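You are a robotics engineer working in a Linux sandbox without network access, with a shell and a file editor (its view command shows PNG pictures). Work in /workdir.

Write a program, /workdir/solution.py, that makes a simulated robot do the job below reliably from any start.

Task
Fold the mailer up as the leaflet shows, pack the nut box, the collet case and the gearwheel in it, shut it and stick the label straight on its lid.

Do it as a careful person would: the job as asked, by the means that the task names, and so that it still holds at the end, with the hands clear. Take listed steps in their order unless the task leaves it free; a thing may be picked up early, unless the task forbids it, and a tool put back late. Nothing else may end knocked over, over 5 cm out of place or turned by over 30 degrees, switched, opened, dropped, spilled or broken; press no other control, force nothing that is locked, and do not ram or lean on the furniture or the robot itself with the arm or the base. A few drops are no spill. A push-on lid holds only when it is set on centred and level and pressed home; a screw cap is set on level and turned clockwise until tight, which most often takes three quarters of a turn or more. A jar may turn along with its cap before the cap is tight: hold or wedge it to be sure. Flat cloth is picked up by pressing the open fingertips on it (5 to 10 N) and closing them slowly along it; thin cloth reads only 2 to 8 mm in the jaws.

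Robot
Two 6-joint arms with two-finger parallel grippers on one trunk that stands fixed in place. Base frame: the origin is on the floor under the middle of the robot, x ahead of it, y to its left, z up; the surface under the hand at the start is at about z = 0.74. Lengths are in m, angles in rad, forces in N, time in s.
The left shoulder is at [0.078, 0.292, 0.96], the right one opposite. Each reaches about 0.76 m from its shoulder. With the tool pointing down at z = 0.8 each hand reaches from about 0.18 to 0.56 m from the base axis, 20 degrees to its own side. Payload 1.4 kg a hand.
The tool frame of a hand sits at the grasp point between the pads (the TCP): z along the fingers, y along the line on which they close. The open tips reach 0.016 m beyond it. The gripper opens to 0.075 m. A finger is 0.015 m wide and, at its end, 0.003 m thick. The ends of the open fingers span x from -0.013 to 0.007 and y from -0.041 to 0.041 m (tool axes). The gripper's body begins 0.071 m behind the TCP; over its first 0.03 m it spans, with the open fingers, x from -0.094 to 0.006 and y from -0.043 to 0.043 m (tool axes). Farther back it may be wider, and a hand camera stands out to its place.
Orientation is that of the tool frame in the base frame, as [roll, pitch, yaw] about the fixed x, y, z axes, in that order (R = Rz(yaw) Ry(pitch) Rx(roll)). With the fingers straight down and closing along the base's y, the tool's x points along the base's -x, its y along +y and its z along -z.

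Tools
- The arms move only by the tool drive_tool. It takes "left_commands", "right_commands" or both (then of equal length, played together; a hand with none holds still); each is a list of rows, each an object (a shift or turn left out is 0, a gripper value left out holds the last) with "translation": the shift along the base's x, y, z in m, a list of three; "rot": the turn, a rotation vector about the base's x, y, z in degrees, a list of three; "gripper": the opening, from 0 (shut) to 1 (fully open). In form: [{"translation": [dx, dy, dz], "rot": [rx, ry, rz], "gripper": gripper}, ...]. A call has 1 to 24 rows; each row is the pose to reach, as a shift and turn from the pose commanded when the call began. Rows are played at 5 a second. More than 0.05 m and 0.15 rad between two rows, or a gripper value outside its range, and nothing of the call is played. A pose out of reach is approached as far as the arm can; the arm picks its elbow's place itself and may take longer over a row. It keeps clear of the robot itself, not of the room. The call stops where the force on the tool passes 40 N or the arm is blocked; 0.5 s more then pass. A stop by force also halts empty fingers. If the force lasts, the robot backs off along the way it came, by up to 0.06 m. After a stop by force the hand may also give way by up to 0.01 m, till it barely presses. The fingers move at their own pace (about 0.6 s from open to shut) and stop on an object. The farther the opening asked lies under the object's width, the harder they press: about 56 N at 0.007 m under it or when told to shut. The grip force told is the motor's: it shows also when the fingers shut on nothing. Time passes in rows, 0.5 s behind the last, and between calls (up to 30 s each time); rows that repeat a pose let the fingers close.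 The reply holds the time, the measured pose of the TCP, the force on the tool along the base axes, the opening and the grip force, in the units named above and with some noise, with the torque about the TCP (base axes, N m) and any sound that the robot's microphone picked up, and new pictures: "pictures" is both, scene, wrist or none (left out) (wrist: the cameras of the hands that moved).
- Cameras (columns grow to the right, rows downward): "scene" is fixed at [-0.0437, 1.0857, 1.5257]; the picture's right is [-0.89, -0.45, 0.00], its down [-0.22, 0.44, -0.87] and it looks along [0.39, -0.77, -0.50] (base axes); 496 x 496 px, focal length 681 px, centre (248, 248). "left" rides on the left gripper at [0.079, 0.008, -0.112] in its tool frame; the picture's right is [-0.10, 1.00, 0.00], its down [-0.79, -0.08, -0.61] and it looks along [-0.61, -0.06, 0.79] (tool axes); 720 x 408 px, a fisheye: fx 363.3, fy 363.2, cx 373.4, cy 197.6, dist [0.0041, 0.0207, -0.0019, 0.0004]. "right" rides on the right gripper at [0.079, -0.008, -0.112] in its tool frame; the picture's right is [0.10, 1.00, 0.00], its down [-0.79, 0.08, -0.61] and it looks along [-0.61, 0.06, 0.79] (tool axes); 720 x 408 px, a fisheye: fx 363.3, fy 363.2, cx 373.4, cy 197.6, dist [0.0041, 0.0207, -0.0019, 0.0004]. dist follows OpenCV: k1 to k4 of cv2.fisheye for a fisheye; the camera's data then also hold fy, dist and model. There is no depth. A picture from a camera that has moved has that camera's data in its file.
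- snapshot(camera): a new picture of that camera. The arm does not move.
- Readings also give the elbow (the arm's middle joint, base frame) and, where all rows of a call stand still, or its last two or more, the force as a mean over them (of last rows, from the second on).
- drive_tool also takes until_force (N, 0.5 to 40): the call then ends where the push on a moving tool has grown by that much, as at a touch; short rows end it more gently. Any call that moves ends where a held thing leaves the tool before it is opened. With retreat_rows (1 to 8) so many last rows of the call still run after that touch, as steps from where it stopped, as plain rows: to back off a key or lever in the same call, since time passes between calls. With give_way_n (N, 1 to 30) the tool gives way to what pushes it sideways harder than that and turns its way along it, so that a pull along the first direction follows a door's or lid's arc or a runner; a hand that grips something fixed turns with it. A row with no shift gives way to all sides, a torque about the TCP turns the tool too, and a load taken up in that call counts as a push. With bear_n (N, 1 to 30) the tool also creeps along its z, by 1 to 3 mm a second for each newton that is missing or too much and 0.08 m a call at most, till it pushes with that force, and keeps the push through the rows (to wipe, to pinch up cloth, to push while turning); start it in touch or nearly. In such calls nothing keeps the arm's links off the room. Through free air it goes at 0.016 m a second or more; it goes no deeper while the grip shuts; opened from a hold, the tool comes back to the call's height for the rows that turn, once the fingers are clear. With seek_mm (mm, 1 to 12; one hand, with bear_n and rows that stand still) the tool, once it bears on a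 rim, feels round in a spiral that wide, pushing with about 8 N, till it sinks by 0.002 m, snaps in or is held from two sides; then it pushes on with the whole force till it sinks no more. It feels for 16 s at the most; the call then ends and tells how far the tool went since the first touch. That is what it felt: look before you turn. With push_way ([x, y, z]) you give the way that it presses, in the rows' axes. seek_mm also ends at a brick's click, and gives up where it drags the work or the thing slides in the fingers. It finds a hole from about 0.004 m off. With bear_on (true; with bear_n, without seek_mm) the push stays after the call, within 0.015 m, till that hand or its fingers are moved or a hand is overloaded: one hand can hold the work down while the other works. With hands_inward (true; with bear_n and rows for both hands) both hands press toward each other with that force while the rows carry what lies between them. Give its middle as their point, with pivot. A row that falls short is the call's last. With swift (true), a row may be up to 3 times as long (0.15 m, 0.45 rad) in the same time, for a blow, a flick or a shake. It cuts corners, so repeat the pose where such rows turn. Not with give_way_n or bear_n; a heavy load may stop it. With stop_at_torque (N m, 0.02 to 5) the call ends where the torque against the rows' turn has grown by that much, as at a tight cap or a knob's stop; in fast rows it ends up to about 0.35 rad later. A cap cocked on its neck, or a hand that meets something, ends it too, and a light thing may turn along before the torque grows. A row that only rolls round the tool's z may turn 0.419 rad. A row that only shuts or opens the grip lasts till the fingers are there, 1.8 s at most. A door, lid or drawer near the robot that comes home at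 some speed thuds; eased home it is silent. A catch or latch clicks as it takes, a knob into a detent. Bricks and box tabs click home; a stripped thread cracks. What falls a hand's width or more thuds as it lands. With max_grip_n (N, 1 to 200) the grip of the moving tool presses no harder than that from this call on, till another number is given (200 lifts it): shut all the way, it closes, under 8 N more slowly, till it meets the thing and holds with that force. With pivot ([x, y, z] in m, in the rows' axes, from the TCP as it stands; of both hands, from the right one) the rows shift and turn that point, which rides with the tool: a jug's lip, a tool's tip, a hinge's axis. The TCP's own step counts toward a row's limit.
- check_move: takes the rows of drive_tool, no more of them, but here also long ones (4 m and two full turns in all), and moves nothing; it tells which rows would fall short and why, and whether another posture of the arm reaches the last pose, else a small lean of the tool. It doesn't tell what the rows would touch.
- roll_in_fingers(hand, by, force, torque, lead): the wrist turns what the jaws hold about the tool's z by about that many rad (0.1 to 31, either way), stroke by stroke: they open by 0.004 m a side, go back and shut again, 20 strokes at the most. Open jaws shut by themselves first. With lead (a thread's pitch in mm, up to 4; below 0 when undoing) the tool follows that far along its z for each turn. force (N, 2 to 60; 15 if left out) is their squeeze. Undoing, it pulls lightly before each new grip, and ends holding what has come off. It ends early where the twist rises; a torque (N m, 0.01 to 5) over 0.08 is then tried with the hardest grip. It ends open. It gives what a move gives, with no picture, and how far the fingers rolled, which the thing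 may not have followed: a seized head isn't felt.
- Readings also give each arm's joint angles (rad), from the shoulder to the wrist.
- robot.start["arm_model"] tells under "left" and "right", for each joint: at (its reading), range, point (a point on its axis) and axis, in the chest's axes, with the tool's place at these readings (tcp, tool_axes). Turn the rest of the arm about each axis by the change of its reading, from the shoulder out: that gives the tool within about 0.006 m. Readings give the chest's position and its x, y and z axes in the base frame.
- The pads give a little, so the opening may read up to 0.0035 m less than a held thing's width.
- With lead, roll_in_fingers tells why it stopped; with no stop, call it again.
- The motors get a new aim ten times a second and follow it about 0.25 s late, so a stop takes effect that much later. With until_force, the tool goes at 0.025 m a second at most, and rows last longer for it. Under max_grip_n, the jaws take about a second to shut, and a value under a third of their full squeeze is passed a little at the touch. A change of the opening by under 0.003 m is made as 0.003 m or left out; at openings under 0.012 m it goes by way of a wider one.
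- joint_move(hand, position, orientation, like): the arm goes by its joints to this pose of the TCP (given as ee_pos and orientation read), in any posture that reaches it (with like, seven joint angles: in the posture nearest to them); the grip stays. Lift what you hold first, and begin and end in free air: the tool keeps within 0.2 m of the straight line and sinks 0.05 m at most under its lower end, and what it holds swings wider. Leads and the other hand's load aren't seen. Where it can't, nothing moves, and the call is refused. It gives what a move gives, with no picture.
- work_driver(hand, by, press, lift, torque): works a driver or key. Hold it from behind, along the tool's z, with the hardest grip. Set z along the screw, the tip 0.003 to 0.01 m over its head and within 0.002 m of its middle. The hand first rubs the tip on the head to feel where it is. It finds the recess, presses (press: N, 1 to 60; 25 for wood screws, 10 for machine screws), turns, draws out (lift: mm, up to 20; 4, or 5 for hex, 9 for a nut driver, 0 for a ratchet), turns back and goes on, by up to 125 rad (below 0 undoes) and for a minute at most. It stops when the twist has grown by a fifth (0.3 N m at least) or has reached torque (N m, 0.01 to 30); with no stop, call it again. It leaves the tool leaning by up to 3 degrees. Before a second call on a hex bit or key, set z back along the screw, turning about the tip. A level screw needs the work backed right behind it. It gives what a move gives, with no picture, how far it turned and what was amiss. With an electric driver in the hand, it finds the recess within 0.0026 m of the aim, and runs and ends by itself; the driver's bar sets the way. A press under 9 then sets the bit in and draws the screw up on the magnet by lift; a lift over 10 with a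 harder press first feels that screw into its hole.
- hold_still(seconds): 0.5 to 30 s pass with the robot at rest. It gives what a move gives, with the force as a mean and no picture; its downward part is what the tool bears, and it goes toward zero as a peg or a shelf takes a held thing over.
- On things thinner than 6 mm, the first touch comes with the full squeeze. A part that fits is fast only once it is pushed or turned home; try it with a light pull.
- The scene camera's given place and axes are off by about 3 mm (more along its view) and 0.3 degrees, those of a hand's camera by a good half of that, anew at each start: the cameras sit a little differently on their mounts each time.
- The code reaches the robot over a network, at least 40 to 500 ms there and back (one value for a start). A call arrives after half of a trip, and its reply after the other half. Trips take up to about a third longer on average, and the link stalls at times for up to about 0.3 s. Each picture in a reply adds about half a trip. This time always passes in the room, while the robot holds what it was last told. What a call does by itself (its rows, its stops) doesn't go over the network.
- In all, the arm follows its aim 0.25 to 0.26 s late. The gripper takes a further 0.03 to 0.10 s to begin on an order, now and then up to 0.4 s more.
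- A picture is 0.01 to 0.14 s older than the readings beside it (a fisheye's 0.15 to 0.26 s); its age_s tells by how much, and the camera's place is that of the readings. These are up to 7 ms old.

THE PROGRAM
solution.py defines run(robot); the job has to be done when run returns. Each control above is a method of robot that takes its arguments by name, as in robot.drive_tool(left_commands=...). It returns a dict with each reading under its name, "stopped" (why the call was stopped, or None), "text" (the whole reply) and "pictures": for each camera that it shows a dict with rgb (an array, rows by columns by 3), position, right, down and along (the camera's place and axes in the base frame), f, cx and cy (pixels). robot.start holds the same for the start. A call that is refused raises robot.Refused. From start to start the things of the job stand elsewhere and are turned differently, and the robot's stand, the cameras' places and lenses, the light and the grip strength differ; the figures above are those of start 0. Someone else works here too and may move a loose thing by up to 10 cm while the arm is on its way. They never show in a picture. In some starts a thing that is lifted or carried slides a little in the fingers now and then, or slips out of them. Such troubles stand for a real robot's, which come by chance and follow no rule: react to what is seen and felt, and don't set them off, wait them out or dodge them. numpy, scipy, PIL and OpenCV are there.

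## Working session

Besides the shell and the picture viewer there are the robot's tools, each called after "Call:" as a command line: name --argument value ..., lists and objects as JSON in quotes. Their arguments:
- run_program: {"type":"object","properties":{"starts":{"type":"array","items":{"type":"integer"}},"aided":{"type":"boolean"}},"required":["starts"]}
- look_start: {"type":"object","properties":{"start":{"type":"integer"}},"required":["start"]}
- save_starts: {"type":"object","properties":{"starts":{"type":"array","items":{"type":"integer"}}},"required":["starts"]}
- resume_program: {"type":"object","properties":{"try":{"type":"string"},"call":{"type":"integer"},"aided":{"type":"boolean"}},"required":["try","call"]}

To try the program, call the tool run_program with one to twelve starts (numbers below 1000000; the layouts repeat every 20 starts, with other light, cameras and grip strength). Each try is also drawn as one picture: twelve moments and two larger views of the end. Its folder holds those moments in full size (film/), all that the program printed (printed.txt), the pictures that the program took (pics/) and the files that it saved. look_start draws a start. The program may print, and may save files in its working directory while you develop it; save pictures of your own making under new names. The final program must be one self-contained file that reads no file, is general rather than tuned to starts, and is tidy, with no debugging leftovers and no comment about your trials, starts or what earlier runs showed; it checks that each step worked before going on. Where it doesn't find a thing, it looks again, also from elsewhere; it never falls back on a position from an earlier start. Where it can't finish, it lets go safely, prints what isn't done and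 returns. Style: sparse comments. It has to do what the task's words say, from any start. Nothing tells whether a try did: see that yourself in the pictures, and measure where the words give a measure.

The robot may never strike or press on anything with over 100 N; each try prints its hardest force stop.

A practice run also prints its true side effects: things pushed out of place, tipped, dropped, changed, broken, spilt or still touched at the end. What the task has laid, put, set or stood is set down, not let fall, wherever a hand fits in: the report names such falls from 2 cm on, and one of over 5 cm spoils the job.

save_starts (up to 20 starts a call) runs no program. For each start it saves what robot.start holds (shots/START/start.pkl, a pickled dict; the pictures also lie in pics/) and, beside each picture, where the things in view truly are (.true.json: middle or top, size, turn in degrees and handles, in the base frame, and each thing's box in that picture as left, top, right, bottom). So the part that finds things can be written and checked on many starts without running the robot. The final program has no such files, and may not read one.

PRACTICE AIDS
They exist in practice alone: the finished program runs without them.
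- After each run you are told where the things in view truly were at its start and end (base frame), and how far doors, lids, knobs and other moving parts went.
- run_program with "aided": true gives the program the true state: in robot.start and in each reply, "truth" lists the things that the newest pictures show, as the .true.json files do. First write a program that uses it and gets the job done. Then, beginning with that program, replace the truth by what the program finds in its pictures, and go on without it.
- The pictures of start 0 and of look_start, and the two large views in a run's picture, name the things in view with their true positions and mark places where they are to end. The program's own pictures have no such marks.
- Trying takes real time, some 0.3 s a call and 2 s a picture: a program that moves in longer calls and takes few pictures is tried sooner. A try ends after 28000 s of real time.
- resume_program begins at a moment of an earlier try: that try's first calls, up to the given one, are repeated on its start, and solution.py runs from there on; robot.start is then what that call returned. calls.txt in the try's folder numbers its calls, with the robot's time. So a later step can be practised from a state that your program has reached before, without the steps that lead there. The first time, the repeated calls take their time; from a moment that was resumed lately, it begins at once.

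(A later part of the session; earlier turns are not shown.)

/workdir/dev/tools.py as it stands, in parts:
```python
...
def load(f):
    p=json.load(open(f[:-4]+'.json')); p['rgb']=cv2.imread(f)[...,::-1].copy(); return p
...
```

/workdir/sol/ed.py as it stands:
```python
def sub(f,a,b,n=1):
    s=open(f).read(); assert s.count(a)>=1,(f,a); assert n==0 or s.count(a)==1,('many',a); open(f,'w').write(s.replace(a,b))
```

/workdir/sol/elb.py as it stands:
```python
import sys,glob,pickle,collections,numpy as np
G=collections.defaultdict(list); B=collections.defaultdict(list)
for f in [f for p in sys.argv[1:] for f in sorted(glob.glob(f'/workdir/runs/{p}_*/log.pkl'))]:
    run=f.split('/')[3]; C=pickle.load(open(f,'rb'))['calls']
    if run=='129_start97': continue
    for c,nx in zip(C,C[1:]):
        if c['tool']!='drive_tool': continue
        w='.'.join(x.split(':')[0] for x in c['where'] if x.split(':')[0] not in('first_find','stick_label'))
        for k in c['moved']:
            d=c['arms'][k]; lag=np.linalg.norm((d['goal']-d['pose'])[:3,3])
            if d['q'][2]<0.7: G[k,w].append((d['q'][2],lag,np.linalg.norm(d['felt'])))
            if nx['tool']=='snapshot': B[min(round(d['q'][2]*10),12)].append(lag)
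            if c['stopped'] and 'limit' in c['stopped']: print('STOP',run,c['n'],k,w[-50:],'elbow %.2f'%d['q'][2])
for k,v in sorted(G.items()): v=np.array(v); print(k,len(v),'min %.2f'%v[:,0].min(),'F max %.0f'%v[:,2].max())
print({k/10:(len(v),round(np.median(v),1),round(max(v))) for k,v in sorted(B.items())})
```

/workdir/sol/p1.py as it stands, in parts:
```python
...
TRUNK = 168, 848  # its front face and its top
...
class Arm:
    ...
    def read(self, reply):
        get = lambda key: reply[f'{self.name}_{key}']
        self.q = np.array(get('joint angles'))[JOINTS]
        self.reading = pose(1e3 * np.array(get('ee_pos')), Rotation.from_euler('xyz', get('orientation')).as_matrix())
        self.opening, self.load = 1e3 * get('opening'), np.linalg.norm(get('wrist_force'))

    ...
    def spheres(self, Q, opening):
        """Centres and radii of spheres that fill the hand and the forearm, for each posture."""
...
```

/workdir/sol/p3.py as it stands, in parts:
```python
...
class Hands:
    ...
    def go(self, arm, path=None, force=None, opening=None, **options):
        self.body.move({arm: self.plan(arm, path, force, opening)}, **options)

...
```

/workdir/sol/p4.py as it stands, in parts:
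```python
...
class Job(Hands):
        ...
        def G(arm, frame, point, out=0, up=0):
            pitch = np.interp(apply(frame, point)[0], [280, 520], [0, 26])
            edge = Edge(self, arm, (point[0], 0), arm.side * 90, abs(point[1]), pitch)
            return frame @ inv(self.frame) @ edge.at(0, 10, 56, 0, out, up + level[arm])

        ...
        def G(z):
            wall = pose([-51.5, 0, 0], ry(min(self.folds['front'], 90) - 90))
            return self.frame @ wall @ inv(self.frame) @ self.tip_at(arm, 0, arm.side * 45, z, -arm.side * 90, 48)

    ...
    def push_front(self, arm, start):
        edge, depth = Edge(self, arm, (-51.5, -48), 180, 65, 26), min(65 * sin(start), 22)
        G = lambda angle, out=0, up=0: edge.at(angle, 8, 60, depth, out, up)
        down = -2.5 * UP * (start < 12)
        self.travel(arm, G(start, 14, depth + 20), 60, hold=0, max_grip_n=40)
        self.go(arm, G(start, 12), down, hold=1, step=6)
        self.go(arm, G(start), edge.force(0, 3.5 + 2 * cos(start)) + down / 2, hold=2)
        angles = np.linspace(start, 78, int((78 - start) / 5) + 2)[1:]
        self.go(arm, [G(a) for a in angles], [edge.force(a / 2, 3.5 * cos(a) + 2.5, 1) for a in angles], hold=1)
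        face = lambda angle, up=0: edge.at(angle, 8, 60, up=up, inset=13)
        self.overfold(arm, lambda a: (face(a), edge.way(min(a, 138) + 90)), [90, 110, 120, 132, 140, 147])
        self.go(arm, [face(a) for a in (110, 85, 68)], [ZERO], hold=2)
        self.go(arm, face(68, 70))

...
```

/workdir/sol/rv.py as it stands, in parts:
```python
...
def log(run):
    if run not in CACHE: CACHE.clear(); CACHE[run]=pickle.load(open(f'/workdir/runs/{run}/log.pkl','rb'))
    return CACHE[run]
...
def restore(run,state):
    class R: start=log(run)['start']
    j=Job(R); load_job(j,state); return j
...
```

Call:
run_program --starts '[155,177,142,162]' --aided true

```text
start 155: the program ran to its end; ended at 2379 s after 810 calls; force stops 0; side effects: none; picture: runs/144_start155/film.png
truly, at the start (base frame, m): mailer middle [0.332, -0.126, 0.741], turned -81.0 degrees; nut box middle [0.331, 0.133, 0.748], turned 179.0 degrees; mailer inside top [0.336, -0.126, 0.743], turned -81.0 degrees; collet case middle [0.261, 0.178, 0.748], turned 99.0 degrees; gearwheel middle [0.347, 0.329, 0.748], turned 159.0 degrees; label middle [0.51, -0.33, 0.806], turned -90.0 degrees; mailer front wall middle [0.249, -0.14, 0.741], turned to 0.0 degrees (shut 90.0, open 0.0); mailer back wall middle [0.415, -0.113, 0.741], turned to -0.0 degrees (shut 90.0, open 0.0); mailer right outer wall middle [0.351, -0.241, 0.741], turned to -0.0 degrees (shut 90.0, open 0.0); mailer right front ear middle [0.267, -0.241, 0.741], turned to -0.0 degrees (shut 90.0, open 0.0); leaflet middle [0.56, 0.257, 0.873], turned -90.0 degrees; mailer left outer wall middle [0.313, -0.012, 0.741], turned to -0.0 degrees (shut 90.0, open 0.0); mailer left front ear middle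 [0.234, -0.038, 0.741], turned to -0.0 degrees (shut 90.0, open 0.0); mailer left inner wall middle [0.302, 0.058, 0.741], turned to -0.0 degrees (shut 90.0, open 0.0); mailer right back ear middle [0.43, -0.214, 0.741], turned to 0.0 degrees (shut 90.0, open 0.0); mailer right wall top middle [0.356, -0.276, 0.741], turned to -0.0 degrees (shut 90.0, open 0.0)
truly, at the end (base frame, m): mailer middle [0.404, -0.14, 0.741], turned -88.0 degrees; label middle [0.406, -0.136, 0.806], turned -88.0 degrees; mailer left wall top middle [0.402, -0.06, 0.807], turned to 83.6 degrees (shut 90.0, open 0.0); mailer right wall top middle [0.406, -0.22, 0.807], turned to 88.9 degrees (shut 90.0, open 0.0); mailer left front ear middle [0.373, -0.061, 0.773], turned to 89.4 degrees (shut 90.0, open 0.0); mailer left outer wall middle [0.402, -0.057, 0.774], turned to 89.6 degrees (shut 90.0, open 0.0); mailer right outer wall middle [0.406, -0.224, 0.774], turned to 89.6 degrees (shut 90.0, open 0.0); mailer left inner wall middle [0.402, -0.064, 0.776], turned to 95.7 degrees (shut 90.0, open 0.0); mailer left lid wing middle [0.404, -0.07, 0.78], turned to 93.6 degrees (shut 90.0, open 0.0); mailer right lid wing middle [0.407, -0.212, 0.78], turned to 90.0 degrees (shut 90.0, open 0.0); mailer right inner wall middle [0.406, -0.217, 0.775], turned to 90.4 degrees (shut 90.0, open 0.0); red gear guard middle [0.29, -0.635, 0.765], turned -90.0 degrees; leaflet middle [0.56, 0.257, 0.873], turned -90.0 degrees; mailer lid middle [0.404, -0.14, 0.804], turned to 91.5 degrees (shut 90.0, open 0.0); motor module middle [0.19, -0.631, 0.766], turned -90.0 degrees; mailer front wall middle [0.352, -0.142, 0.774], turned to 89.2 degrees (shut 90.0, open 0.0)
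truly, parts that move: mailer front wall turns from 90 (shut) to 0 (open) degrees: 0 at the start, -0.1 to 135.5 on the way, 89.2 at the end; mailer back wall turns from 90 (shut) to 0 (open) degrees: -0 at the start, -0 to 142.6 on the way, 91.2 at the end; mailer right outer wall turns from 90 (shut) to 0 (open) degrees: -0 at the start, -2.3 to 90.4 on the way, 89.6 at the end; mailer right front ear turns from 90 (shut) to 0 (open) degrees: -0 at the start, -1.4 to 156.4 on the way, 89.4 at the end; mailer left outer wall turns from 90 (shut) to 0 (open) degrees: -0 at the start, -0 to 90.4 on the way, 89.6 at the end; mailer left front ear turns from 90 (shut) to 0 (open) degrees: -0 at the start, -2 to 140.1 on the way, 89.4 at the end; mailer left inner wall turns from 90 (shut) to 0 (open) degrees: -0 at the start, -0 to 154.7 on the way, 95.7 at the end; mailer right back ear turns from 90 (shut) to 0 (open) degrees: 0 at the start, -13.4 to 144.6 on the way, 89.5 at the end
finished t2379 troubles 1

start 177: the program ran to its end; ended at 2088 s after 794 calls; force stops 0; side effects: none; picture: runs/144_start177/film.png
truly, at the start (base frame, m): mailer middle [0.286, -0.083, 0.741], turned -90.0 degrees; nut box middle [0.355, 0.318, 0.748], turned -62.0 degrees; mailer inside top [0.29, -0.084, 0.743], turned -90.0 degrees; collet case middle [0.208, 0.142, 0.748], turned -105.0 degrees; gearwheel middle [0.31, 0.181, 0.748], turned -172.0 degrees; label middle [0.46, -0.33, 0.806], turned -90.0 degrees; mailer back wall middle [0.37, -0.084, 0.741], turned to -0.0 degrees (shut 90.0, open 0.0); leaflet middle [0.516, 0.251, 0.873], turned -96.0 degrees; mailer right back ear middle [0.368, -0.187, 0.741], turned to 0.0 degrees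 (shut 90.0, open 0.0); mailer left inner wall middle [0.287, 0.103, 0.741], turned to -0.0 degrees (shut 90.0, open 0.0); mailer right outer wall middle [0.285, -0.199, 0.741], turned to -0.0 degrees (shut 90.0, open 0.0); mailer front wall middle [0.203, -0.083, 0.741], turned to 0.0 degrees (shut 90.0, open 0.0); mailer left back ear middle [0.369, 0.019, 0.741], turned to 0.0 degrees (shut 90.0, open 0.0); mailer left outer wall middle [0.287, 0.033, 0.741], turned to -0.0 degrees (shut 90.0, open 0.0); mailer lid middle [0.453, -0.085, 0.741], turned to -0.0 degrees (shut 90.0, open 0.0); mailer left wall top middle [0.287, 0.068, 0.741], turned to -0.0 degrees (shut 90.0, open 0.0)
truly, at the end (base frame, m): mailer middle [0.379, -0.163, 0.741], turned -89.0 degrees; label middle [0.379, -0.161, 0.806], turned -88.0 degrees; mailer right wall top middle [0.381, -0.243, 0.807], turned to 89.0 degrees (shut 90.0, open 0.0); mailer left wall top middle [0.377, -0.082, 0.807], turned to 89.7 degrees (shut 90.0, open 0.0); mailer left front ear middle [0.348, -0.083, 0.773], turned to 89.4 degrees (shut 90.0, open 0.0); mailer right outer wall middle [0.382, -0.246, 0.774], turned to 89.6 degrees (shut 90.0, open 0.0); mailer left outer wall middle [0.377, -0.079, 0.774], turned to 89.6 degrees (shut 90.0, open 0.0); red gear guard middle [0.24, -0.635, 0.765], turned -90.0 degrees; mailer right lid wing middle [0.383, -0.235, 0.78], turned to 89.1 degrees (shut 90.0, open 0.0); mailer left lid wing middle [0.379, -0.091, 0.78], turned to 90.2 degrees (shut 90.0, open 0.0); mailer right inner wall middle [0.381, -0.239, 0.775], turned to 90.3 degrees (shut 90.0, open 0.0); mailer left inner wall middle [0.377, -0.086, 0.775], turned to 89.7 degrees (shut 90.0, open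 0.0); leaflet middle [0.518, 0.251, 0.873], turned -95.0 degrees; mailer lid middle [0.38, -0.163, 0.804], turned to 91.5 degrees (shut 90.0, open 0.0); mailer front wall middle [0.327, -0.164, 0.774], turned to 89.2 degrees (shut 90.0, open 0.0); spindle gear middle [0.35, -0.693, 0.767], turned 0.0 degrees
truly, parts that move: mailer back wall turns from 90 (shut) to 0 (open) degrees: -0 at the start, -0 to 144.7 on the way, 91.2 at the end; mailer right back ear turns from 90 (shut) to 0 (open) degrees: 0 at the start, -18.9 to 142.7 on the way, 89.5 at the end; mailer left inner wall turns from 90 (shut) to 0 (open) degrees: -0 at the start, -0.2 to 154.4 on the way, 89.7 at the end; mailer right outer wall turns from 90 (shut) to 0 (open) degrees: -0 at the start, -0.2 to 90.4 on the way, 89.6 at the end; mailer front wall turns from 90 (shut) to 0 (open) degrees: 0 at the start, 0 to 134.3 on the way, 89.2 at the end; mailer left back ear turns from 90 (shut) to 0 (open) degrees: 0 at the start, -18.9 to 145.3 on the way, 89.5 at the end; mailer left outer wall turns from 90 (shut) to 0 (open) degrees: -0 at the start, -0.1 to 90.4 on the way, 89.6 at the end; mailer lid turns from 90 (shut) to 0 (open) degrees: -0 at the start, -2.9 to 91.5 on the way, 91.5 at the end
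finished t2088 troubles 0

start 142: the program ran to its end; ended at 2513 s after 900 calls; force stops 0; side effects: none; picture: runs/144_start142/film.png
truly, at the start (base frame, m): mailer middle [0.296, -0.203, 0.741], turned -60.0 degrees; nut box middle [0.288, 0.187, 0.748], turned -130.0 degrees; mailer inside top [0.299, -0.201, 0.743], turned -60.0 degrees; collet case middle [0.292, 0.31, 0.748], turned -179.0 degrees; gearwheel middle [0.255, 0.098, 0.748], turned 174.0 degrees; label middle [0.46, -0.38, 0.806], turned -90.0 degrees; mailer back wall middle [0.368, -0.161, 0.741], turned to -0.0 degrees (shut 90.0, open 0.0); mailer right back ear middle [0.418, -0.25, 0.741], turned to 0.0 degrees (shut 90.0, open 0.0); mailer right outer wall middle [0.354, -0.303, 0.741], turned to -0.0 degrees (shut 90.0, open 0.0); mailer front wall middle [0.223, -0.245, 0.741], turned to 0.0 degrees (shut 90.0, open 0.0); mailer right wall top middle [0.372, -0.334, 0.741], turned to -0.0 degrees (shut 90.0, open 0.0); mailer right front ear middle [0.276, -0.333, 0.741], turned to -0.0 degrees (shut 90.0, open 0.0); mailer lid middle [0.439, -0.119, 0.741], turned to -0.0 degrees (shut 90.0, open 0.0); mailer left back ear middle [0.315, -0.073, 0.741], turned to 0.0 degrees (shut 90.0, open 0.0); mailer left outer wall middle [0.237, -0.103, 0.741], turned to -0.0 degrees (shut 90.0, open 0.0); mailer right lid wing middle [0.487, -0.202, 0.741], turned to 0.0 degrees (shut 90.0, open 0.0)
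truly, at the end (base frame, m): label middle [0.396, -0.214, 0.806], turned -88.0 degrees; mailer left wall top middle [0.393, -0.136, 0.807], turned to 88.8 degrees (shut 90.0, open 0.0); mailer right wall top middle [0.396, -0.297, 0.807], turned to 89.1 degrees (shut 90.0, open 0.0); mailer left outer wall middle [0.393, -0.133, 0.774], turned to 89.6 degrees (shut 90.0, open 0.0); mailer right outer wall middle [0.396, -0.3, 0.774], turned to 89.6 degrees (shut 90.0, open 0.0); mailer left inner wall middle [0.393, -0.14, 0.775], turned to 90.6 degrees (shut 90.0, open 0.0); mailer right lid wing middle [0.397, -0.289, 0.78], turned to 89.1 degrees (shut 90.0, open 0.0); mailer left lid wing middle [0.395, -0.146, 0.78], turned to 95.0 degrees (shut 90.0, open 0.0); mailer right inner wall middle [0.396, -0.293, 0.775], turned to 90.3 degrees (shut 90.0, open 0.0); red gear guard middle [0.24, -0.685, 0.765], turned -90.0 degrees; leaflet middle [0.513, 0.216, 0.873], turned -88.0 degrees; mailer lid middle [0.395, -0.216, 0.804], turned to 91.5 degrees (shut 90.0, open 0.0); spindle gear middle [0.35, -0.743, 0.767], turned 0.0 degrees; mailer front wall middle [0.343, -0.217, 0.774], turned to 89.2 degrees (shut 90.0, open 0.0); mailer tuck flap middle [0.346, -0.217, 0.773], turned to 88.1 degrees (shut 90.0, open 0.0); motor module middle [0.14, -0.681, 0.766], turned -90.0 degrees
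truly, parts that move: mailer back wall turns from 90 (shut) to 0 (open) degrees: -0 at the start, -0.1 to 143.6 on the way, 91.2 at the end; mailer right back ear turns from 90 (shut) to 0 (open) degrees: 0 at the start, -3.7 to 142.4 on the way, 89.5 at the end; mailer right outer wall turns from 90 (shut) to 0 (open) degrees: -0 at the start, -6 to 90.4 on the way, 89.6 at the end; mailer front wall turns from 90 (shut) to 0 (open) degrees: 0 at the start, 0 to 138.1 on the way, 89.2 at the end; mailer right wall top turns from 90 (shut) to 0 (open) degrees: -0 at the start, -0 to 91.5 on the way, 89.1 at the end; mailer right front ear turns from 90 (shut) to 0 (open) degrees: -0 at the start, -6.8 to 131.7 on the way, 89.4 at the end; mailer lid turns from 90 (shut) to 0 (open) degrees: -0 at the start, -3.5 to 91.5 on the way, 91.5 at the end; mailer left back ear turns from 90 (shut) to 0 (open) degrees: 0 at the start, -16.1 to 144.2 on the way, 89.5 at the end
finished t2513 troubles 1

start 162: the program ran to its end; ended at 2381 s after 880 calls; force stops 1, the hardest at 40 N; side effects: none; picture: runs/144_start162/film.png
truly, at the start (base frame, m): mailer middle [0.296, -0.203, 0.741], turned -60.0 degrees; nut box middle [0.288, 0.187, 0.748], turned -130.0 degrees; mailer inside top [0.299, -0.201, 0.743], turned -60.0 degrees; collet case middle [0.292, 0.31, 0.748], turned -179.0 degrees; gearwheel middle [0.255, 0.098, 0.748], turned 174.0 degrees; label middle [0.46, -0.38, 0.806], turned -90.0 degrees; mailer left inner wall middle [0.202, -0.042, 0.741], turned to -0.0 degrees (shut 90.0, open 0.0); mailer left back ear middle [0.315, -0.073, 0.741], turned to 0.0 degrees (shut 90.0, open 0.0); mailer left wall top middle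 [0.219, -0.072, 0.741], turned to -0.0 degrees (shut 90.0, open 0.0); mailer left lid wing middle [0.391, -0.037, 0.741], turned to 0.0 degrees (shut 90.0, open 0.0); mailer left outer wall middle [0.237, -0.103, 0.741], turned to -0.0 degrees (shut 90.0, open 0.0); mailer front wall middle [0.223, -0.245, 0.741], turned to 0.0 degrees (shut 90.0, open 0.0); mailer back wall middle [0.368, -0.161, 0.741], turned to -0.0 degrees (shut 90.0, open 0.0); mailer left front ear middle [0.173, -0.156, 0.741], turned to -0.0 degrees (shut 90.0, open 0.0); leaflet middle [0.498, 0.211, 0.873], turned -91.0 degrees; mailer right outer wall middle [0.354, -0.303, 0.741], turned to -0.0 degrees (shut 90.0, open 0.0)
truly, at the end (base frame, m): label middle [0.398, -0.214, 0.806], turned -87.0 degrees; mailer left wall top middle [0.394, -0.137, 0.807], turned to 89.8 degrees (shut 90.0, open 0.0); mailer right wall top middle [0.4, -0.297, 0.807], turned to 89.2 degrees (shut 90.0, open 0.0); mailer left outer wall middle [0.394, -0.133, 0.774], turned to 89.6 degrees (shut 90.0, open 0.0); mailer right outer wall middle [0.4, -0.3, 0.774], turned to 89.6 degrees (shut 90.0, open 0.0); red gear guard middle [0.24, -0.685, 0.765], turned -90.0 degrees; mailer left inner wall middle [0.394, -0.14, 0.775], turned to 89.6 degrees (shut 90.0, open 0.0); mailer left lid wing middle [0.396, -0.146, 0.78], turned to 92.7 degrees (shut 90.0, open 0.0); mailer right lid wing middle [0.401, -0.289, 0.78], turned to 89.1 degrees (shut 90.0, open 0.0); mailer right inner wall middle [0.4, -0.293, 0.775], turned to 90.2 degrees (shut 90.0, open 0.0); leaflet middle [0.515, 0.217, 0.873], turned -87.0 degrees; mailer lid middle [0.397, -0.217, 0.804], turned to 91.5 degrees (shut 90.0, open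 0.0); spindle gear middle [0.35, -0.743, 0.767], turned 0.0 degrees; mailer front wall middle [0.345, -0.218, 0.774], turned to 89.2 degrees (shut 90.0, open 0.0); mailer tuck flap middle [0.348, -0.218, 0.773], turned to 88.1 degrees (shut 90.0, open 0.0); motor module middle [0.14, -0.681, 0.766], turned -90.0 degrees
truly, parts that move: mailer left inner wall turns from 90 (shut) to 0 (open) degrees: -0 at the start, -0.1 to 154.4 on the way, 89.6 at the end; mailer left back ear turns from 90 (shut) to 0 (open) degrees: 0 at the start, -14 to 145.2 on the way, 89.5 at the end; mailer left wall top turns from 90 (shut) to 0 (open) degrees: -0 at the start, -0.2 to 90.7 on the way, 89.8 at the end; mailer left lid wing turns from 90 (shut) to 0 (open) degrees: 0 at the start, 0 to 158.2 on the way, 92.7 at the end; mailer left outer wall turns from 90 (shut) to 0 (open) degrees: -0 at the start, -0 to 90.4 on the way, 89.6 at the end; mailer front wall turns from 90 (shut) to 0 (open) degrees: 0 at the start, 0 to 142.9 on the way, 89.2 at the end; mailer back wall turns from 90 (shut) to 0 (open) degrees: -0 at the start, -0 to 142.9 on the way, 91.2 at the end; mailer left front ear turns from 90 (shut) to 0 (open) degrees: -0 at the start, -18 to 138.3 on the way, 89.4 at the end
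finished t2381 troubles 1
```

```bash
cd /workdir/sol; export OMP_NUM_THREADS=1 OPENBLAS_NUM_THREADS=1; ./mk final; cp /workdir/solution.py old/final_c.py; python3 lint.py; python3 rp.py 144 a | cut -c1-1800; python3 elb.py 144 | grep STOP
```

```text
attrs never read set()
long []
== 144_start142 finished t2513
0@0  | 1@22  | 2@36  !!the mailer cannot be brought to its place @raise_front:1615.bring_to:1529 n110 | 2@117 front12 Rfe17 | 2@145 front82 Rfe1 | 3@166 Rw15 | 3@202 back41 | 3@228 Lbe-4 | 4@246 back73 Rbe-4 Lbe2 | 5@280 Rfe78 | 6@290 back84 front82 | 6@315  | 6@330 front76 | 6@347  | 6@360 Ri92 | 6@373 front82 | 6@381 front88 | 7@411 Rbe90 Ro90 Rt91 Rfe90 Rw3 | 8@447  | 9@459 Lbe85 Lfe83 | 9@479  | 9@498  | 9@511 Li92 | 9@526  | 10@549 Rw9 | 10@585 Lo90 Lfe89 Lt89 | 10@602  | 11@657  | 11@672  | 11@689  | 12@691  | 12@710  | 13@712 flap73 | 14@738 Lw95 | 15@765 Rw88 | 16@797 lid92 flap88 | 17@828  | 18@885 
== 144_start162 finished t2381
0@0  | 1@22  | 2@36 front12 Rfe10 | 2@107  !!stopped in row 7 (right ..; the commanded pose is now the me @raise_front:1630.push_front:1650 n116 | 2@130 front85 Lfe-6 Rfe-4 | 3@148 Rw12 | 3@183 back42 | 3@209  | 4@227 back71 | 5@261 front80 Rfe80 | 6@271 back83 | 6@291 front85 | 6@309  | 6@324  | 6@341  | 6@354 Ri92 | 6@367 front88 back88 Rw9 | 7@394 Ro90 Rfe90 Rt91 Rbe90 Rw4 | 8@430  | 9@442 Lbe86 Lfe81 | 9@462  | 9@481  | 9@494  | 9@509  | 10@533 Rw9 | 10@568 Li89 Lt90 Lo90 Lfe89 | 10@585  | 11@640  | 11@655  | 11@672  | 12@674  | 12@693  | 13@695 flap72 | 14@721 Lw93 | 15@747 Rw87 | 16@778 lid92 flap88 | 17@809  | 18@866 
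== 144_start155 finished t2379
0@0  | 1@20  | 1@36  | 2@50 front11 Rfe9 | 2@92 front80 Rfe4 | 3@110 Rw12 | 3@146 back40 | 3@172 Rw16 | 4@190 back73 | 5@223 front76 Rfe79 | 6@233 front80 back83 | 6@254  | 6@269  | 6@286  | 6@299 Ri92 | 6@312  | 6@320 Ro51 Rfe91 Rbe86 Rt9 !!the inner wall does not go down @fold_side:1817.roll_over:1843 n327 | 6@339  | 6@355 front88 Rw9 | 7@380 Ro90 Rbe90 Rt91 Rw2 | 8@415  | 9@427 Lfe83 Lbe88 | 9@447  | 9@467 Li92 | 9@480  | 9@493 Lt84 | 10@516 Lo90 Lfe89 Rw9 | 10@552  | 11@555  | 11@575  | 12@578  | 12@598  | 13@625 flap74 | 14@651 Lw94 | 15@677 Rw90 | 16@708 lid92 flap88 | 17@738  | 18@797 
== 144_start177 finished t2088
0@0  | 1@20  | 1@33  | 2@51 front10 Rfe10 | 2@109 front79 Rfe5 | 3@127 Rw12 | 3@161 back41 | 3@187 Lbe-6 | 4@205 back78 Rbe-6 | 5@238 front74 | 6@248 back85 front79 Rfe80 | 6@272  | 6@286  | 6@301  | 6@318  | 6@331 Ri92 | 6@344  | 6@352 front88 Rw9 | 7@383 Rbe90 Ro90 Rt90 Rfe89 Rw2 | 8@418 Lbe86 | 9@430 Lfe83 | 9@450  | 9@470 Li92 | 9@483  | 9@496 Lt90 | 10@519 Lo90 Rw9 Lfe89 | 10@558  | 11@561  | 11@581  | 12@584  | 12@605  | 13@608 flap72 | 14@635 Lw90 | 15@662 Rw86 | 16@693 lid92 flap88 | 17@723  | 18@781 
STOP 144_start162 116 r raise_front.push_front elbow 2.80
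```

```bash
cd /workdir/sol; export OMP_NUM_THREADS=1 OPENBLAS_NUM_THREADS=1; python3 rp.py 144_162 c 105 118 | cut -c1-260; python3 rp.py 132_202 c 100 106 | cut -c1-260;  cat > u11.py <<'E'
import sys; A=sys.argv[1:]; sys.argv=sys.argv[:1]; __name__='x'; exec(open('rv.py').read())
np.set_printoptions(precision=2)
for run in [f.split('/')[3] for p in A for f in sorted(glob.glob(f'/workdir/runs/{p}_*/log.pkl'))]:
    L=log(run); C=[c for c in L['calls'] if any(w.startswith('push_front') for w in c['where']) and c['tool']=='drive_tool' and 'r' in c['moved']]
    if not C: continue
    c=max(C,key=lambda c:np.linalg.norm(c['arms']['r']['felt'])); d=c['arms']['r']
    if np.linalg.norm(d['felt'])>11 or c['frame'][0,3]<352:
        j=restore(run,L['acts'][0]['cp']); j.right.errors[:]=0
        cen,rad=j.right.spheres([d['q']],60); b=cen[0][:,::2]-TRUNK; depth=rad-np.linalg.norm(np.maximum(b,0),axis=1)-np.minimum(b.max(1),0); k=depth.argmax()
        print(run,c['n'],c['where'][-1],'frame',c['frame'][:2,3].round(),'F',np.round(d['felt']),'lag',(d['goal']-d['pose'])[:3,3].round(),'q',d['q'],'trunk %.0f #%d'%(depth[k],k),'STOP' if c['stopped'] else '')
E
python3 u11.py 121 122 125 129 132 144
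```

```text
== 144_start162 finished t2381
105 283 look:1087.travel:1048  r(-20,-170,173) lag(26,-37,47) z126.2 f(0,0,0) o0  
106 287 look:1087.travel:1048  r(-20,-170,173) lag(1,-1,0) z172.9 f(0,0,0) o0  
107 287 look:1088.snap:1058 snap M(17,5,4,0) front12 Rfe10 
108 288 press:1147.release:1122  l(12,9,9) lag(-3,-2,-0) z9.9 f(0,0,0) o0  
109 290 press:1147.release:1125  l(22,39,77) lag(-0,1,3) z73.5 f(0,0,0) o0  
110 293 press:1148.travel:1048  l(22,81,53) lag(1,-0,4) z49.5 f(0,0,0) o0  
111 294 raise_front:1624.press:1149  l(20,68,16) lag(0,-3,-1) z16.6 f(0,0,0) o0  
112 296 raise_front:1624.press:1153  l(20,68,9) lag(1,-4,0) z8.9 f(0,0,-4) o0  
113 298 raise_front:1624.press:1154  l(20,68,9) lag(4,-8,5) z4.1 f(0,0,-20) o0  
114 303 push_front:1649.travel:1048  r(-129,-48,46) lag(-25,17,-22) z68.4 f(0,0,0) o60  
115 305 push_front:1649.travel:1048  r(-129,-48,46) lag(-1,1,-0) z46.5 f(0,0,0) o60  
116 307 raise_front:1630.push_front:1650  r(-127,-48,13) lag(1,1,-3) z16.3 f(0,0,-2) o60  stopped in row 7 (right hand): the force on the tool passed its limit at 40 N (the readings are from after the stop); the commanded pose is now the measured one
117 309 start_afresh:1328.back_off:1138  r(-128,-49,16) lag(-4,-1,-1) z17.2 f(0,0,0) o72  
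118 311 start_afresh:1328.back_off:1139  r(-134,-68,86) lag(1,0,3) z83.8 f(0,0,0) o72  
== 132_start202 finished t2259
100 248 press:1109._inject:2142  l(20,68,16) lag(0,-1,-1) z17.2 f(0,0,0) o1  
101 250 press:1113._inject:2142  l(20,68,9) lag(1,-4,-0) z9.3 f(0,0,-4) o1  
102 252 press:1114._inject:2142  l(20,68,9) lag(4,-8,5) z4.2 f(0,0,-20) o1  
103 257 travel:1012._inject:2142  r(-129,-48,46) lag(-25,16,-22) z68.5 f(0,0,0) o60  
104 259 travel:1012._inject:2142  r(-129,-48,46) lag(-1,0,-1) z47.1 f(0,0,0) o60  
105 261 push_front:1597._inject:2142  r(-127,-48,13) lag(1,1,-3) z15.8 f(0,0,-2) o60  stopped in row 7 (right hand): the force on the tool passed its limit at 40 N (the readings are from after the stop); the commanded pose is now the measured one
106 261 _inject:2142 snap M(13,3,1,0) front12 Rfe10 
121_start22 105 push_front:1536 frame [ 352. -165.] F [-9. -4. 11.] lag [ 9.  3. -2.] q [ 0.25  0.13  2.73  0.03  1.15 -1.32] trunk -35 #11 
121_start24 102 push_front:1536 frame [ 367. -134.] F [-9. -4.  9.] lag [ 9.  4. -1.] q [ 0.45  0.17  2.7  -0.09  1.27 -1.05] trunk -46 #11 
121_start25 90 follow:1101 frame [347.  38.] F [-8.  0.  8.] lag [ 0.  1. -1.] q [ 0.73  0.55  1.95  0.24  1.31 -0.82] trunk -128 #11 
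121_start35 117 push_front:1536 frame [ 361. -115.] F [-9. -6. 11.] lag [-2.  1. -3.] q [ 0.51  0.18  2.67 -0.14  1.26 -1.  ] trunk -51 #11 
121_start37 105 push_front:1535 frame [ 348. -110.] F [-4. -3. 14.] lag [ 3.  3. -2.] q [ 0.62  0.14  2.75 -0.12  1.3  -0.98] trunk -10 #11 
121_start38 101 push_front:1535 frame [ 374. -111.] F [-1. -2. 12.] lag [ 2.  2. -2.] q [ 0.52  0.21  2.66 -0.02  1.24 -1.04] trunk -30 #11 
122_start41 99 push_front:1543 frame [ 366. -115.] F [-6. -2. 10.] lag [-3. -1. -3.] q [ 0.51  0.21  2.65 -0.1   1.24 -0.99] trunk -49 #11 
122_start45 85 push_front:1543 frame [347.  45.] F [-6. -4. 10.] lag [-0.  1. -3.] q [ 0.97  0.45  2.29 -0.04  1.42 -0.6 ] trunk -23 #11 
122_start50 103 push_front:1542 frame [348.  -6.] F [-2. -3. 11.] lag [ 3.  5. -3.] q [ 0.92  0.3   2.5  -0.15  1.39 -0.7 ] trunk -9 #11 
122_start54 86 push_front:1543 frame [428. -74.] F [-9. -5.  6.] lag [-1.  2. -3.] q [ 0.54  0.4   2.35 -0.02  1.26 -0.96] trunk -109 #11 
122_start57 87 push_front:1542 frame [ 351. -104.] F [-2. -3. 12.] lag [ 3.  2. -2.] q [ 0.62  0.15  2.72 -0.11  1.29 -1.  ] trunk -13 #11 
125_start61 116 push_front:1574 frame [ 369. -112.] F [-2. -4. 11.] lag [ 3.  1. -2.] q [ 0.54  0.19  2.68 -0.11  1.25 -0.96] trunk -37 #11 
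125_start62 122 push_front:1575 frame [ 350. -167.] F [-8. -4.  9.] lag [ 0.  2. -2.] q [ 0.26  0.1   2.77 -0.03  1.15 -1.29] trunk -35 #11 
125_start70 127 follow:1123 frame [350.  -3.] F [-8. -1.  8.] lag [1. 4. 1.] q [ 0.66  0.49  2.03  0.18  1.3  -0.94] trunk -137 #11 
125_start75 103 push_front:1574 frame [ 364. -114.] F [-3. -2. 11.] lag [ 3.  2. -3.] q [ 0.53  0.15  2.71 -0.14  1.25 -0.99] trunk -39 #11 
125_start77 107 push_front:1575 frame [ 356. -110.] F [-8. -4. 10.] lag [ 1.  1. -3.] q [ 0.56  0.18  2.69 -0.11  1.28 -1.03] trunk -31 #11 
129_start82 120 push_front:1593 frame [ 346. -167.] F [-2. -2. 11.] lag [ 2.  1. -2.] q [ 0.29  0.06  2.83 -0.05  1.16 -1.24] trunk -19 #11 
129_start84 97 push_front:1594 frame [ 366. -135.] F [-8. -4. 12.] lag [-3.  1. -3.] q [ 0.46  0.18  2.69 -0.13  1.28 -1.05] trunk -53 #11 
129_start85 88 follow:1142 frame [347.  54.] F [-7. -2.  8.] lag [-4.  0. -5.] q [ 0.76  0.58  1.88  0.27  1.32 -0.81] trunk -131 #11 
129_start86 92 follow:1142 frame [440. -68.] F [-8. -1.  8.] lag [-4.  1. -4.] q [ 0.39  0.63  1.78  0.39  1.18 -1.19] trunk -226 #11 
129_start90 125 follow:1142 frame [349.  -1.] F [-7. -0.  8.] lag [-1.  2. -3.] q [ 0.67  0.48  2.04  0.17  1.29 -0.95] trunk -135 #11 
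129_start91 108 follow:1142 frame [ 440. -107.] F [-9. -1.  7.] lag [ 3. -2. -3.] q [ 0.29  0.65  1.76  0.55  1.14 -1.38] trunk -217 #11 
129_start93 73 push_front:1594 frame [ 396. -165.] F [-8. -3.  7.] lag [ 0.  0. -3.] q [ 0.19  0.26  2.56  0.11  1.1  -1.44] trunk -72 #11 
129_start94 101 push_front:1594 frame [426. -66.] F [-11.  -4.   1.] lag [8. 4. 1.] q [ 0.57  0.41  2.36 -0.    1.26 -0.96] trunk -98 #11 
129_start97 123 push_front:1594 frame [ 349. -111.] F [-8. -4. 12.] lag [11.  5. -2.] q [ 0.58  0.15  2.72 -0.09  1.28 -0.99] trunk -17 #11 
132_start201 121 _inject:2142 frame [ 365. -115.] F [-2. -3. 11.] lag [ 3.  3. -2.] q [ 0.55  0.17  2.71 -0.12  1.25 -0.93] trunk -33 #11 
132_start202 134 _inject:2142 frame [ 346. -168.] F [-8. -1.  6.] lag [-2.  1. -1.] q [ 0.18  0.3   2.31  0.26  1.14 -1.38] trunk -141 #11 
132_start205 86 _inject:2142 frame [348.  43.] F [-6. -5.  6.] lag [-3. -1. -3.] q [ 0.97  0.45  2.29 -0.05  1.42 -0.59] trunk -23 #11 
132_start206 753 _inject:2142 frame [443. -79.] F [-11.  -1.   8.] lag [25.  5.  7.] q [ 0.34  0.65  1.79  0.49  1.14 -1.23] trunk -213 #11 
132_start210 109 _inject:2142 frame [346.  -9.] F [-9. -4. 10.] lag [1. 3. 0.] q [ 0.66  0.47  2.07  0.16  1.3  -0.94] trunk -133 #11 
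132_start211 343 _inject:2142 frame [ 403. -116.] F [-11.  -1.   5.] lag [11. 10. 11.] q [ 0.29  0.54  2.02  0.42  1.19 -1.31] trunk -174 #11 
144_start142 158 follow:1183 frame [ 352. -209.] F [-10.   1.  10.] lag [22.  0. -0.] q [ 0.03  0.34  2.24  0.48  1.1  -1.61] trunk -132 #11 
144_start155 102 push_front:1651 frame [ 367. -116.] F [-7. -5. 12.] lag [11.  5. -1.] q [ 0.48  0.19  2.65 -0.08  1.23 -1.03] trunk -51 #11 
144_start162 139 push_front:1651 frame [ 350. -169.] F [-8. -3.  8.] lag [ 7.  2. -2.] q [ 0.23  0.12  2.75  0.02  1.13 -1.34] trunk -33 #11 
144_start177 119 push_front:1651 frame [ 351. -115.] F [-10.  -5.  15.] lag [11.  5. -0.] q [ 0.57  0.15  2.72 -0.08  1.28 -0.99] trunk -18 #11 
```

```bash
cd /workdir/sol; export OMP_NUM_THREADS=1 OPENBLAS_NUM_THREADS=1; sed -n 113,119p /workdir/runs/144_start162/calls.txt | cut -c1-200; cp p4.py old/p4_c.py; cat > u12.py <<'E'
from ed import sub
sub('p4.py','''        self.go(arm, G(start, 12), down, hold=1, step=6)
''','''        self.go(arm, G(start, 12, 6), hold=1, step=6)
        self.go(arm, G(start, 12), down, hold=1, step=1)
''')
E
python3 u12.py; ./mk TMAX=3600 FIX=0 SCENE=0 LAST=2 "FILM=('push_front',)" cp=144_162:107; cat > /tmp/x.txt <<'E'
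E
```

```text
113 297.6 s drive_tool
114 303.1 s drive_tool
115 305.0 s drive_tool
116 307.0 s drive_tool
117 308.6 s drive_tool
118 310.7 s drive_tool
119 312.2 s drive_tool
resume 144_start162 at call 107 raising the front wall
```

Call:
resume_program --try "144_start162" --call 107 --aided true

```text
start 162: the program ran to its end; ended at 336 s after 20 calls; force stops 0; side effects: spares box is still touched; picture: runs/145_start162/film.png
truly, at the start (base frame, m): mailer middle [0.296, -0.203, 0.741], turned -60.0 degrees; nut box middle [0.288, 0.187, 0.748], turned -130.0 degrees; mailer inside top [0.299, -0.201, 0.743], turned -60.0 degrees; collet case middle [0.292, 0.31, 0.748], turned -179.0 degrees; gearwheel middle [0.255, 0.098, 0.748], turned 174.0 degrees; label middle [0.46, -0.38, 0.806], turned -90.0 degrees; mailer left inner wall middle [0.202, -0.042, 0.741], turned to -0.0 degrees (shut 90.0, open 0.0); mailer left back ear middle [0.315, -0.073, 0.741], turned to 0.0 degrees (shut 90.0, open 0.0); mailer left wall top middle [0.219, -0.072, 0.741], turned to -0.0 degrees (shut 90.0, open 0.0); mailer left lid wing middle [0.391, -0.037, 0.741], turned to 0.0 degrees (shut 90.0, open 0.0); mailer left outer wall middle [0.237, -0.103, 0.741], turned to -0.0 degrees (shut 90.0, open 0.0); mailer front wall middle [0.223, -0.245, 0.741], turned to 0.0 degrees (shut 90.0, open 0.0); mailer back wall middle [0.368, -0.161, 0.741], turned to -0.0 degrees (shut 90.0, open 0.0); mailer left front ear middle [0.173, -0.156, 0.741], turned to -0.0 degrees (shut 90.0, open 0.0); leaflet middle [0.498, 0.211, 0.873], turned -91.0 degrees; mailer right outer wall middle [0.354, -0.303, 0.741], turned to -0.0 degrees (shut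 90.0, open 0.0)
truly, at the end (base frame, m): mailer middle [0.368, -0.164, 0.741], turned -84.0 degrees; nut box middle [0.288, 0.187, 0.748], turned -130.0 degrees; mailer inside top [0.372, -0.163, 0.743], turned -84.0 degrees; collet case middle [0.292, 0.31, 0.748], turned -179.0 degrees; gearwheel middle [0.358, 0.236, 0.748], turned -176.0 degrees; label middle [0.46, -0.38, 0.806], turned -90.0 degrees; mailer left outer wall middle [0.355, -0.049, 0.741], turned to 0.0 degrees (shut 90.0, open 0.0); mailer left back ear middle [0.438, -0.053, 0.742], turned to 1.4 degrees (shut 90.0, open 0.0); mailer left wall top middle [0.351, -0.013, 0.742], turned to 0.1 degrees (shut 90.0, open 0.0); mailer left front ear middle [0.3, -0.069, 0.772], turned to -7.1 degrees (shut 90.0, open 0.0); mailer back wall middle [0.451, -0.154, 0.742], turned to 0.6 degrees (shut 90.0, open 0.0); mailer left inner wall middle [0.347, 0.022, 0.742], turned to 0.0 degrees (shut 90.0, open 0.0); mailer front wall middle [0.314, -0.17, 0.774], turned to 85.0 degrees (shut 90.0, open 0.0); mailer left lid wing middle [0.522, -0.05, 0.744], turned to 1.4 degrees (shut 90.0, open 0.0); mailer lid middle [0.533, -0.145, 0.743], turned to 0.6 degrees (shut 90.0, open 0.0); mailer right front ear middle [0.324, -0.272, 0.772], turned to -4.2 degrees (shut 90.0, open 0.0)
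truly, parts that move: mailer left inner wall turns from 90 (shut) to 0 (open) degrees: -0 at the start, -0.1 to -0 on the way, 0 at the end; mailer left back ear turns from 90 (shut) to 0 (open) degrees: 0 at the start, 0 to 1.4 on the way, 1.4 at the end; mailer left wall top turns from 90 (shut) to 0 (open) degrees: -0 at the start, -0.2 to 0.1 on the way, 0.1 at the end; mailer left lid wing turns from 90 (shut) to 0 (open) degrees: 0 at the start, 0 to 1.4 on the way, 1.4 at the end; mailer left outer wall turns from 90 (shut) to 0 (open) degrees: -0 at the start, -0 to 0.8 on the way, 0 at the end; mailer front wall turns from 90 (shut) to 0 (open) degrees: 0 at the start, 0 to 143.3 on the way, 85 at the end; mailer back wall turns from 90 (shut) to 0 (open) degrees: -0 at the start, -0 to 0.7 on the way, 0.6 at the end; mailer left front ear turns from 90 (shut) to 0 (open) degrees: -0 at the start, -19 to 0.1 on the way, -7.1 at the end
from 144_start162 107
last t335 troubles 0
```

```bash
cd /workdir/sol; export OMP_NUM_THREADS=1 OPENBLAS_NUM_THREADS=1; python3 - <<'E'
import pickle,numpy as np
L=pickle.load(open('/workdir/runs/145_start162/log.pkl','rb'))
for c in L['calls'][6:14]:
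    d=c['arms']['r']; print(c['n'],c['where'][-1],np.round(d['felt']),(d['goal']-d['pose'])[:3,3].round(),d['q'].round(2))
E
python3 rp.py 144_142 c 84 116 | cut -c1-170; python3 rp.py 144_142 f 549 712 | cut -c1-1500
```

```text
114 travel:1048 [ 2. -2. -1.] [-26.  19. -22.] [ 0.17 -0.08  2.61  0.35  1.17 -1.31]
115 travel:1048 [0. 0. 1.] [-1.  1. -0.] [ 0.26 -0.1   2.75  0.2   1.15 -1.32]
116 push_front:1650 [ 0. -0.  0.] [-1. -0. -1.] [ 0.26  0.05  2.79 -0.    1.15 -1.31]
117 push_front:1651 [-2. -1.  7.] [ 1.  0. -2.] [ 0.26  0.08  2.8  -0.02  1.14 -1.31]
118 push_front:1652 [-6. -3. 13.] [-4.  1. -4.] [ 0.25  0.11  2.75 -0.03  1.15 -1.33]
119 push_front:1654 [-4. -2.  0.] [10.  4.  3.] [ 0.21  0.08  2.49  0.34  1.15 -1.36]
120 follow:1183 [-5. -1.  6.] [ 1. -1. -6.] [ 0.18  0.3   2.28  0.3   1.13 -1.4 ]
121 follow:1183 [-7. -0.  6.] [-2. -0. -5.] [ 0.17  0.32  2.27  0.29  1.13 -1.4 ]
== 144_start142 finished t2513
84 243 slide:1573.travel:1048  l(-68,139,35) lag(-11,-14,-24) z58.5 f(0,0,0) o56  
85 244 slide:1573.travel:1048  l(-68,139,35) lag(-1,0,-3) z37.6 f(0,0,0) o56  
86 250 slide:1573.travel:1048  r(-68,-139,35) lag(-23,36,-34) z68.6 f(0,0,0) o56  
87 252 slide:1573.travel:1048  r(-68,-139,35) lag(-1,1,-1) z36.0 f(0,0,0) o56  
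88 253 bring_to:1522.slide:1574  l(-68,139,6) lag(-2,1,-1) z7.2 f(0,0,0) o56 r(-68,-139,6) lag(-1,-0,-1) z6.8 f(0,0,0) o56  
89 255 bring_to:1522.slide:1575  l(-68,139,0) lag(-1,-1,-3) z2.5 f(0,0,-4) o56 r(-68,-139,0) lag(-2,1,-3) z3.2 f(0,0,-4) o56  
90 257 bring_to:1522.slide:1577  l(-68,128,3) lag(-7,28,-3) z5.2 f(-0,-4,-3) o56 r(-68,-128,3) lag(-2,-6,-1) z3.9 f(0,4,-3) o56  
91 259 bring_to:1522.slide:1583  l(-68,128,3) lag(-2,8,-1) z4.0 f(-0,0,0) o56 r(-68,-128,3) lag(-1,-1,-1) z4.6 f(0,-0,0) o56  
92 260 bring_to:1522.slide:1584  l(-68,140,43) lag(2,-0,3) z40.0 f(0,0,0) o56 r(-68,-140,43) lag(1,-1,2) z41.5 f(0,0,0) o56  
93 266 stand_by:1055.travel:1048  l(-21,299,234) lag(1,0,2) z232.0 f(0,0,0) o0  
94 270 look:1087.travel:1048  r(-50,-130,172) lag(-1,0,1) z170.8 f(0,0,0) o0  
95 270 look:1088.snap:1058 snap M(11,4,0,0)  
96 276 stand_by:1055.travel:1048  r(-47,-267,234) lag(-3,-16,6) z227.9 f(0,0,0) o0  
97 278 stand_by:1055.travel:1048  r(-47,-267,234) lag(0,-1,-0) z234.1 f(0,0,0) o0  
98 283 slide:1573.travel:1048  l(-68,142,35) lag(-12,-13,-24) z59.2 f(0,0,0) o56  
99 285 slide:1573.travel:1048  l(-68,142,35) lag(-2,-0,-2) z37.3 f(0,0,0) o56  
100 290 slide:1573.travel:1048  r(-68,-142,35) lag(-22,34,-34) z68.8 f(0,0,0) o56  
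101 292 slide:1573.travel:1048  r(-68,-142,35) lag(-2,1,-1) z36.5 f(0,0,0) o56  
102 293 bring_to:1522.slide:1574  l(-68,142,6) lag(-1,-0,-2) z8.0 f(0,0,0) o56 r(-68,-142,6) lag(-1,0,-1) z6.7 f(0,0,0) o56  
103 295 bring_to:1522.slide:1575  l(-68,142,0) lag(-1,-3,-0) z0.0 f(0,0,-4) o56 r(-68,-142,0) lag(-2,0,-3) z3.1 f(0,0,-4) o55  
104 298 bring_to:1522.slide:1577  l(-68,128,0) lag(-2,6,-1) z1.0 f(0,-5,-3) o57 r(-68,-128,3) lag(-2,-10,-1) z4.2 f(-0,5,-3) o56  
105 303 bring_to:1522.slide:1581  l(-47,163,0) lag(-6,31,-4) z4.3 f(-0,-4,-2) o56 r(-58,-93,3) lag(7,-13,-1) z4.2 f(0,4,-2) o56  
106 304 bring_to:1522.slide:1583  l(-47,163,0) lag(-4,9,-4) z3.8 f(0,0,0) o56 r(-58,-93,3) lag(6,-8,-1) z4.5 f(0,0,0) o55  
107 306 bring_to:1522.slide:1584  l(-46,175,40) lag(3,-0,3) z37.0 f(0,0,0) o56 r(-59,-104,43) lag(2,-1,2) z41.5 f(0,0,0) o56  
108 311 stand_by:1055.travel:1048  l(-49,298,234) lag(0,2,0) z233.6 f(0,0,0) o0  
109 316 look:1087.travel:1048  r(-50,-130,172) lag(1,0,2) z169.8 f(0,0,0) o0  
110 316 look:1088.snap:1058 snap M(6,-43,4,0)  
111 319 stand_by:1055.travel:1048  l(-28,300,234) lag(-0,-1,-1) z234.6 f(0,0,0) o0  
112 324 look:1087.travel:1048  r(-20,-170,173) lag(6,-9,1) z172.2 f(0,0,0) o0  
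113 326 look:1087.travel:1048  r(-20,-170,173) lag(1,-0,-0) z173.1 f(0,0,0) o0  
114 326 look:1088.snap:1058 snap M(10,1,1,0)  
115 331 stand_by:1055.travel:1048  r(-58,-267,234) lag(-0,-1,2) z231.8 f(0,0,0) o0  
116 336 look:1087.travel:1048  l(-20,170,173) lag(-1,-0,-2) z175.5 f(0,0,0) o0  
== 144_start142 finished t2513
n573 nut (-12,2,-0); n573 col (-11,1,-0); n573 gea (-12,1); n576 nut (-15,-1,-0); n585 nut (-12,1,0); n585 col (-11,1,-1); n585 gea (-13,1); n587 nut (-12,1,0); n587 col (-11,1,-1); n587 gea (-13,1); n590 nut (-12,-2,0); n604 nut none; n606 nut none; n608 nut none; n611 nut none; n611 col (-11,1,-0); n611 gea (-12,1); n614 nut none; n614 col (-9,-1,-0); n614 gea (-11,-2); n617 nut none; n617 col (-10,0,-1); n617 gea (-11,-0); n621 nut none; n621 col none; n621 gea (-11,-3); n625 nut none; n625 col (-11,2,-0); n625 gea (-13,1); n628 nut none; n628 col (-9,-2,-0); n628 gea (-10,-3); n631 nut none; n631 col (-10,-1,-0); n631 gea (-11,-1); n635 nut none; n635 col (-9,-3,0); n635 gea (-10,-3); n640 nut none; n640 col (-11,1,-0); n640 gea (-12,1); n644 nut none; n644 col none; n644 gea none; n647 nut none; n647 col none; n647 gea (-9,0); n650 nut none; n650 col none; n650 gea (-9,-1); n653 nut none; n653 col none; n653 gea (-11,1); n657 nut none; n657 col none; n657 gea none; n661 col (-12,1,-1); n661 gea (-13,1); n663 col (-12,1,-1); n672 col (-12,1,-0); n672 gea (-13,0); n674 col (-12,2,-1); n674 gea (-13,1); n677 col (-13,-2,0); n691 col (-7,-24,2); n695 gea (-13,1); n698 gea (-12,-3); n712 gea (-12,-9)
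```

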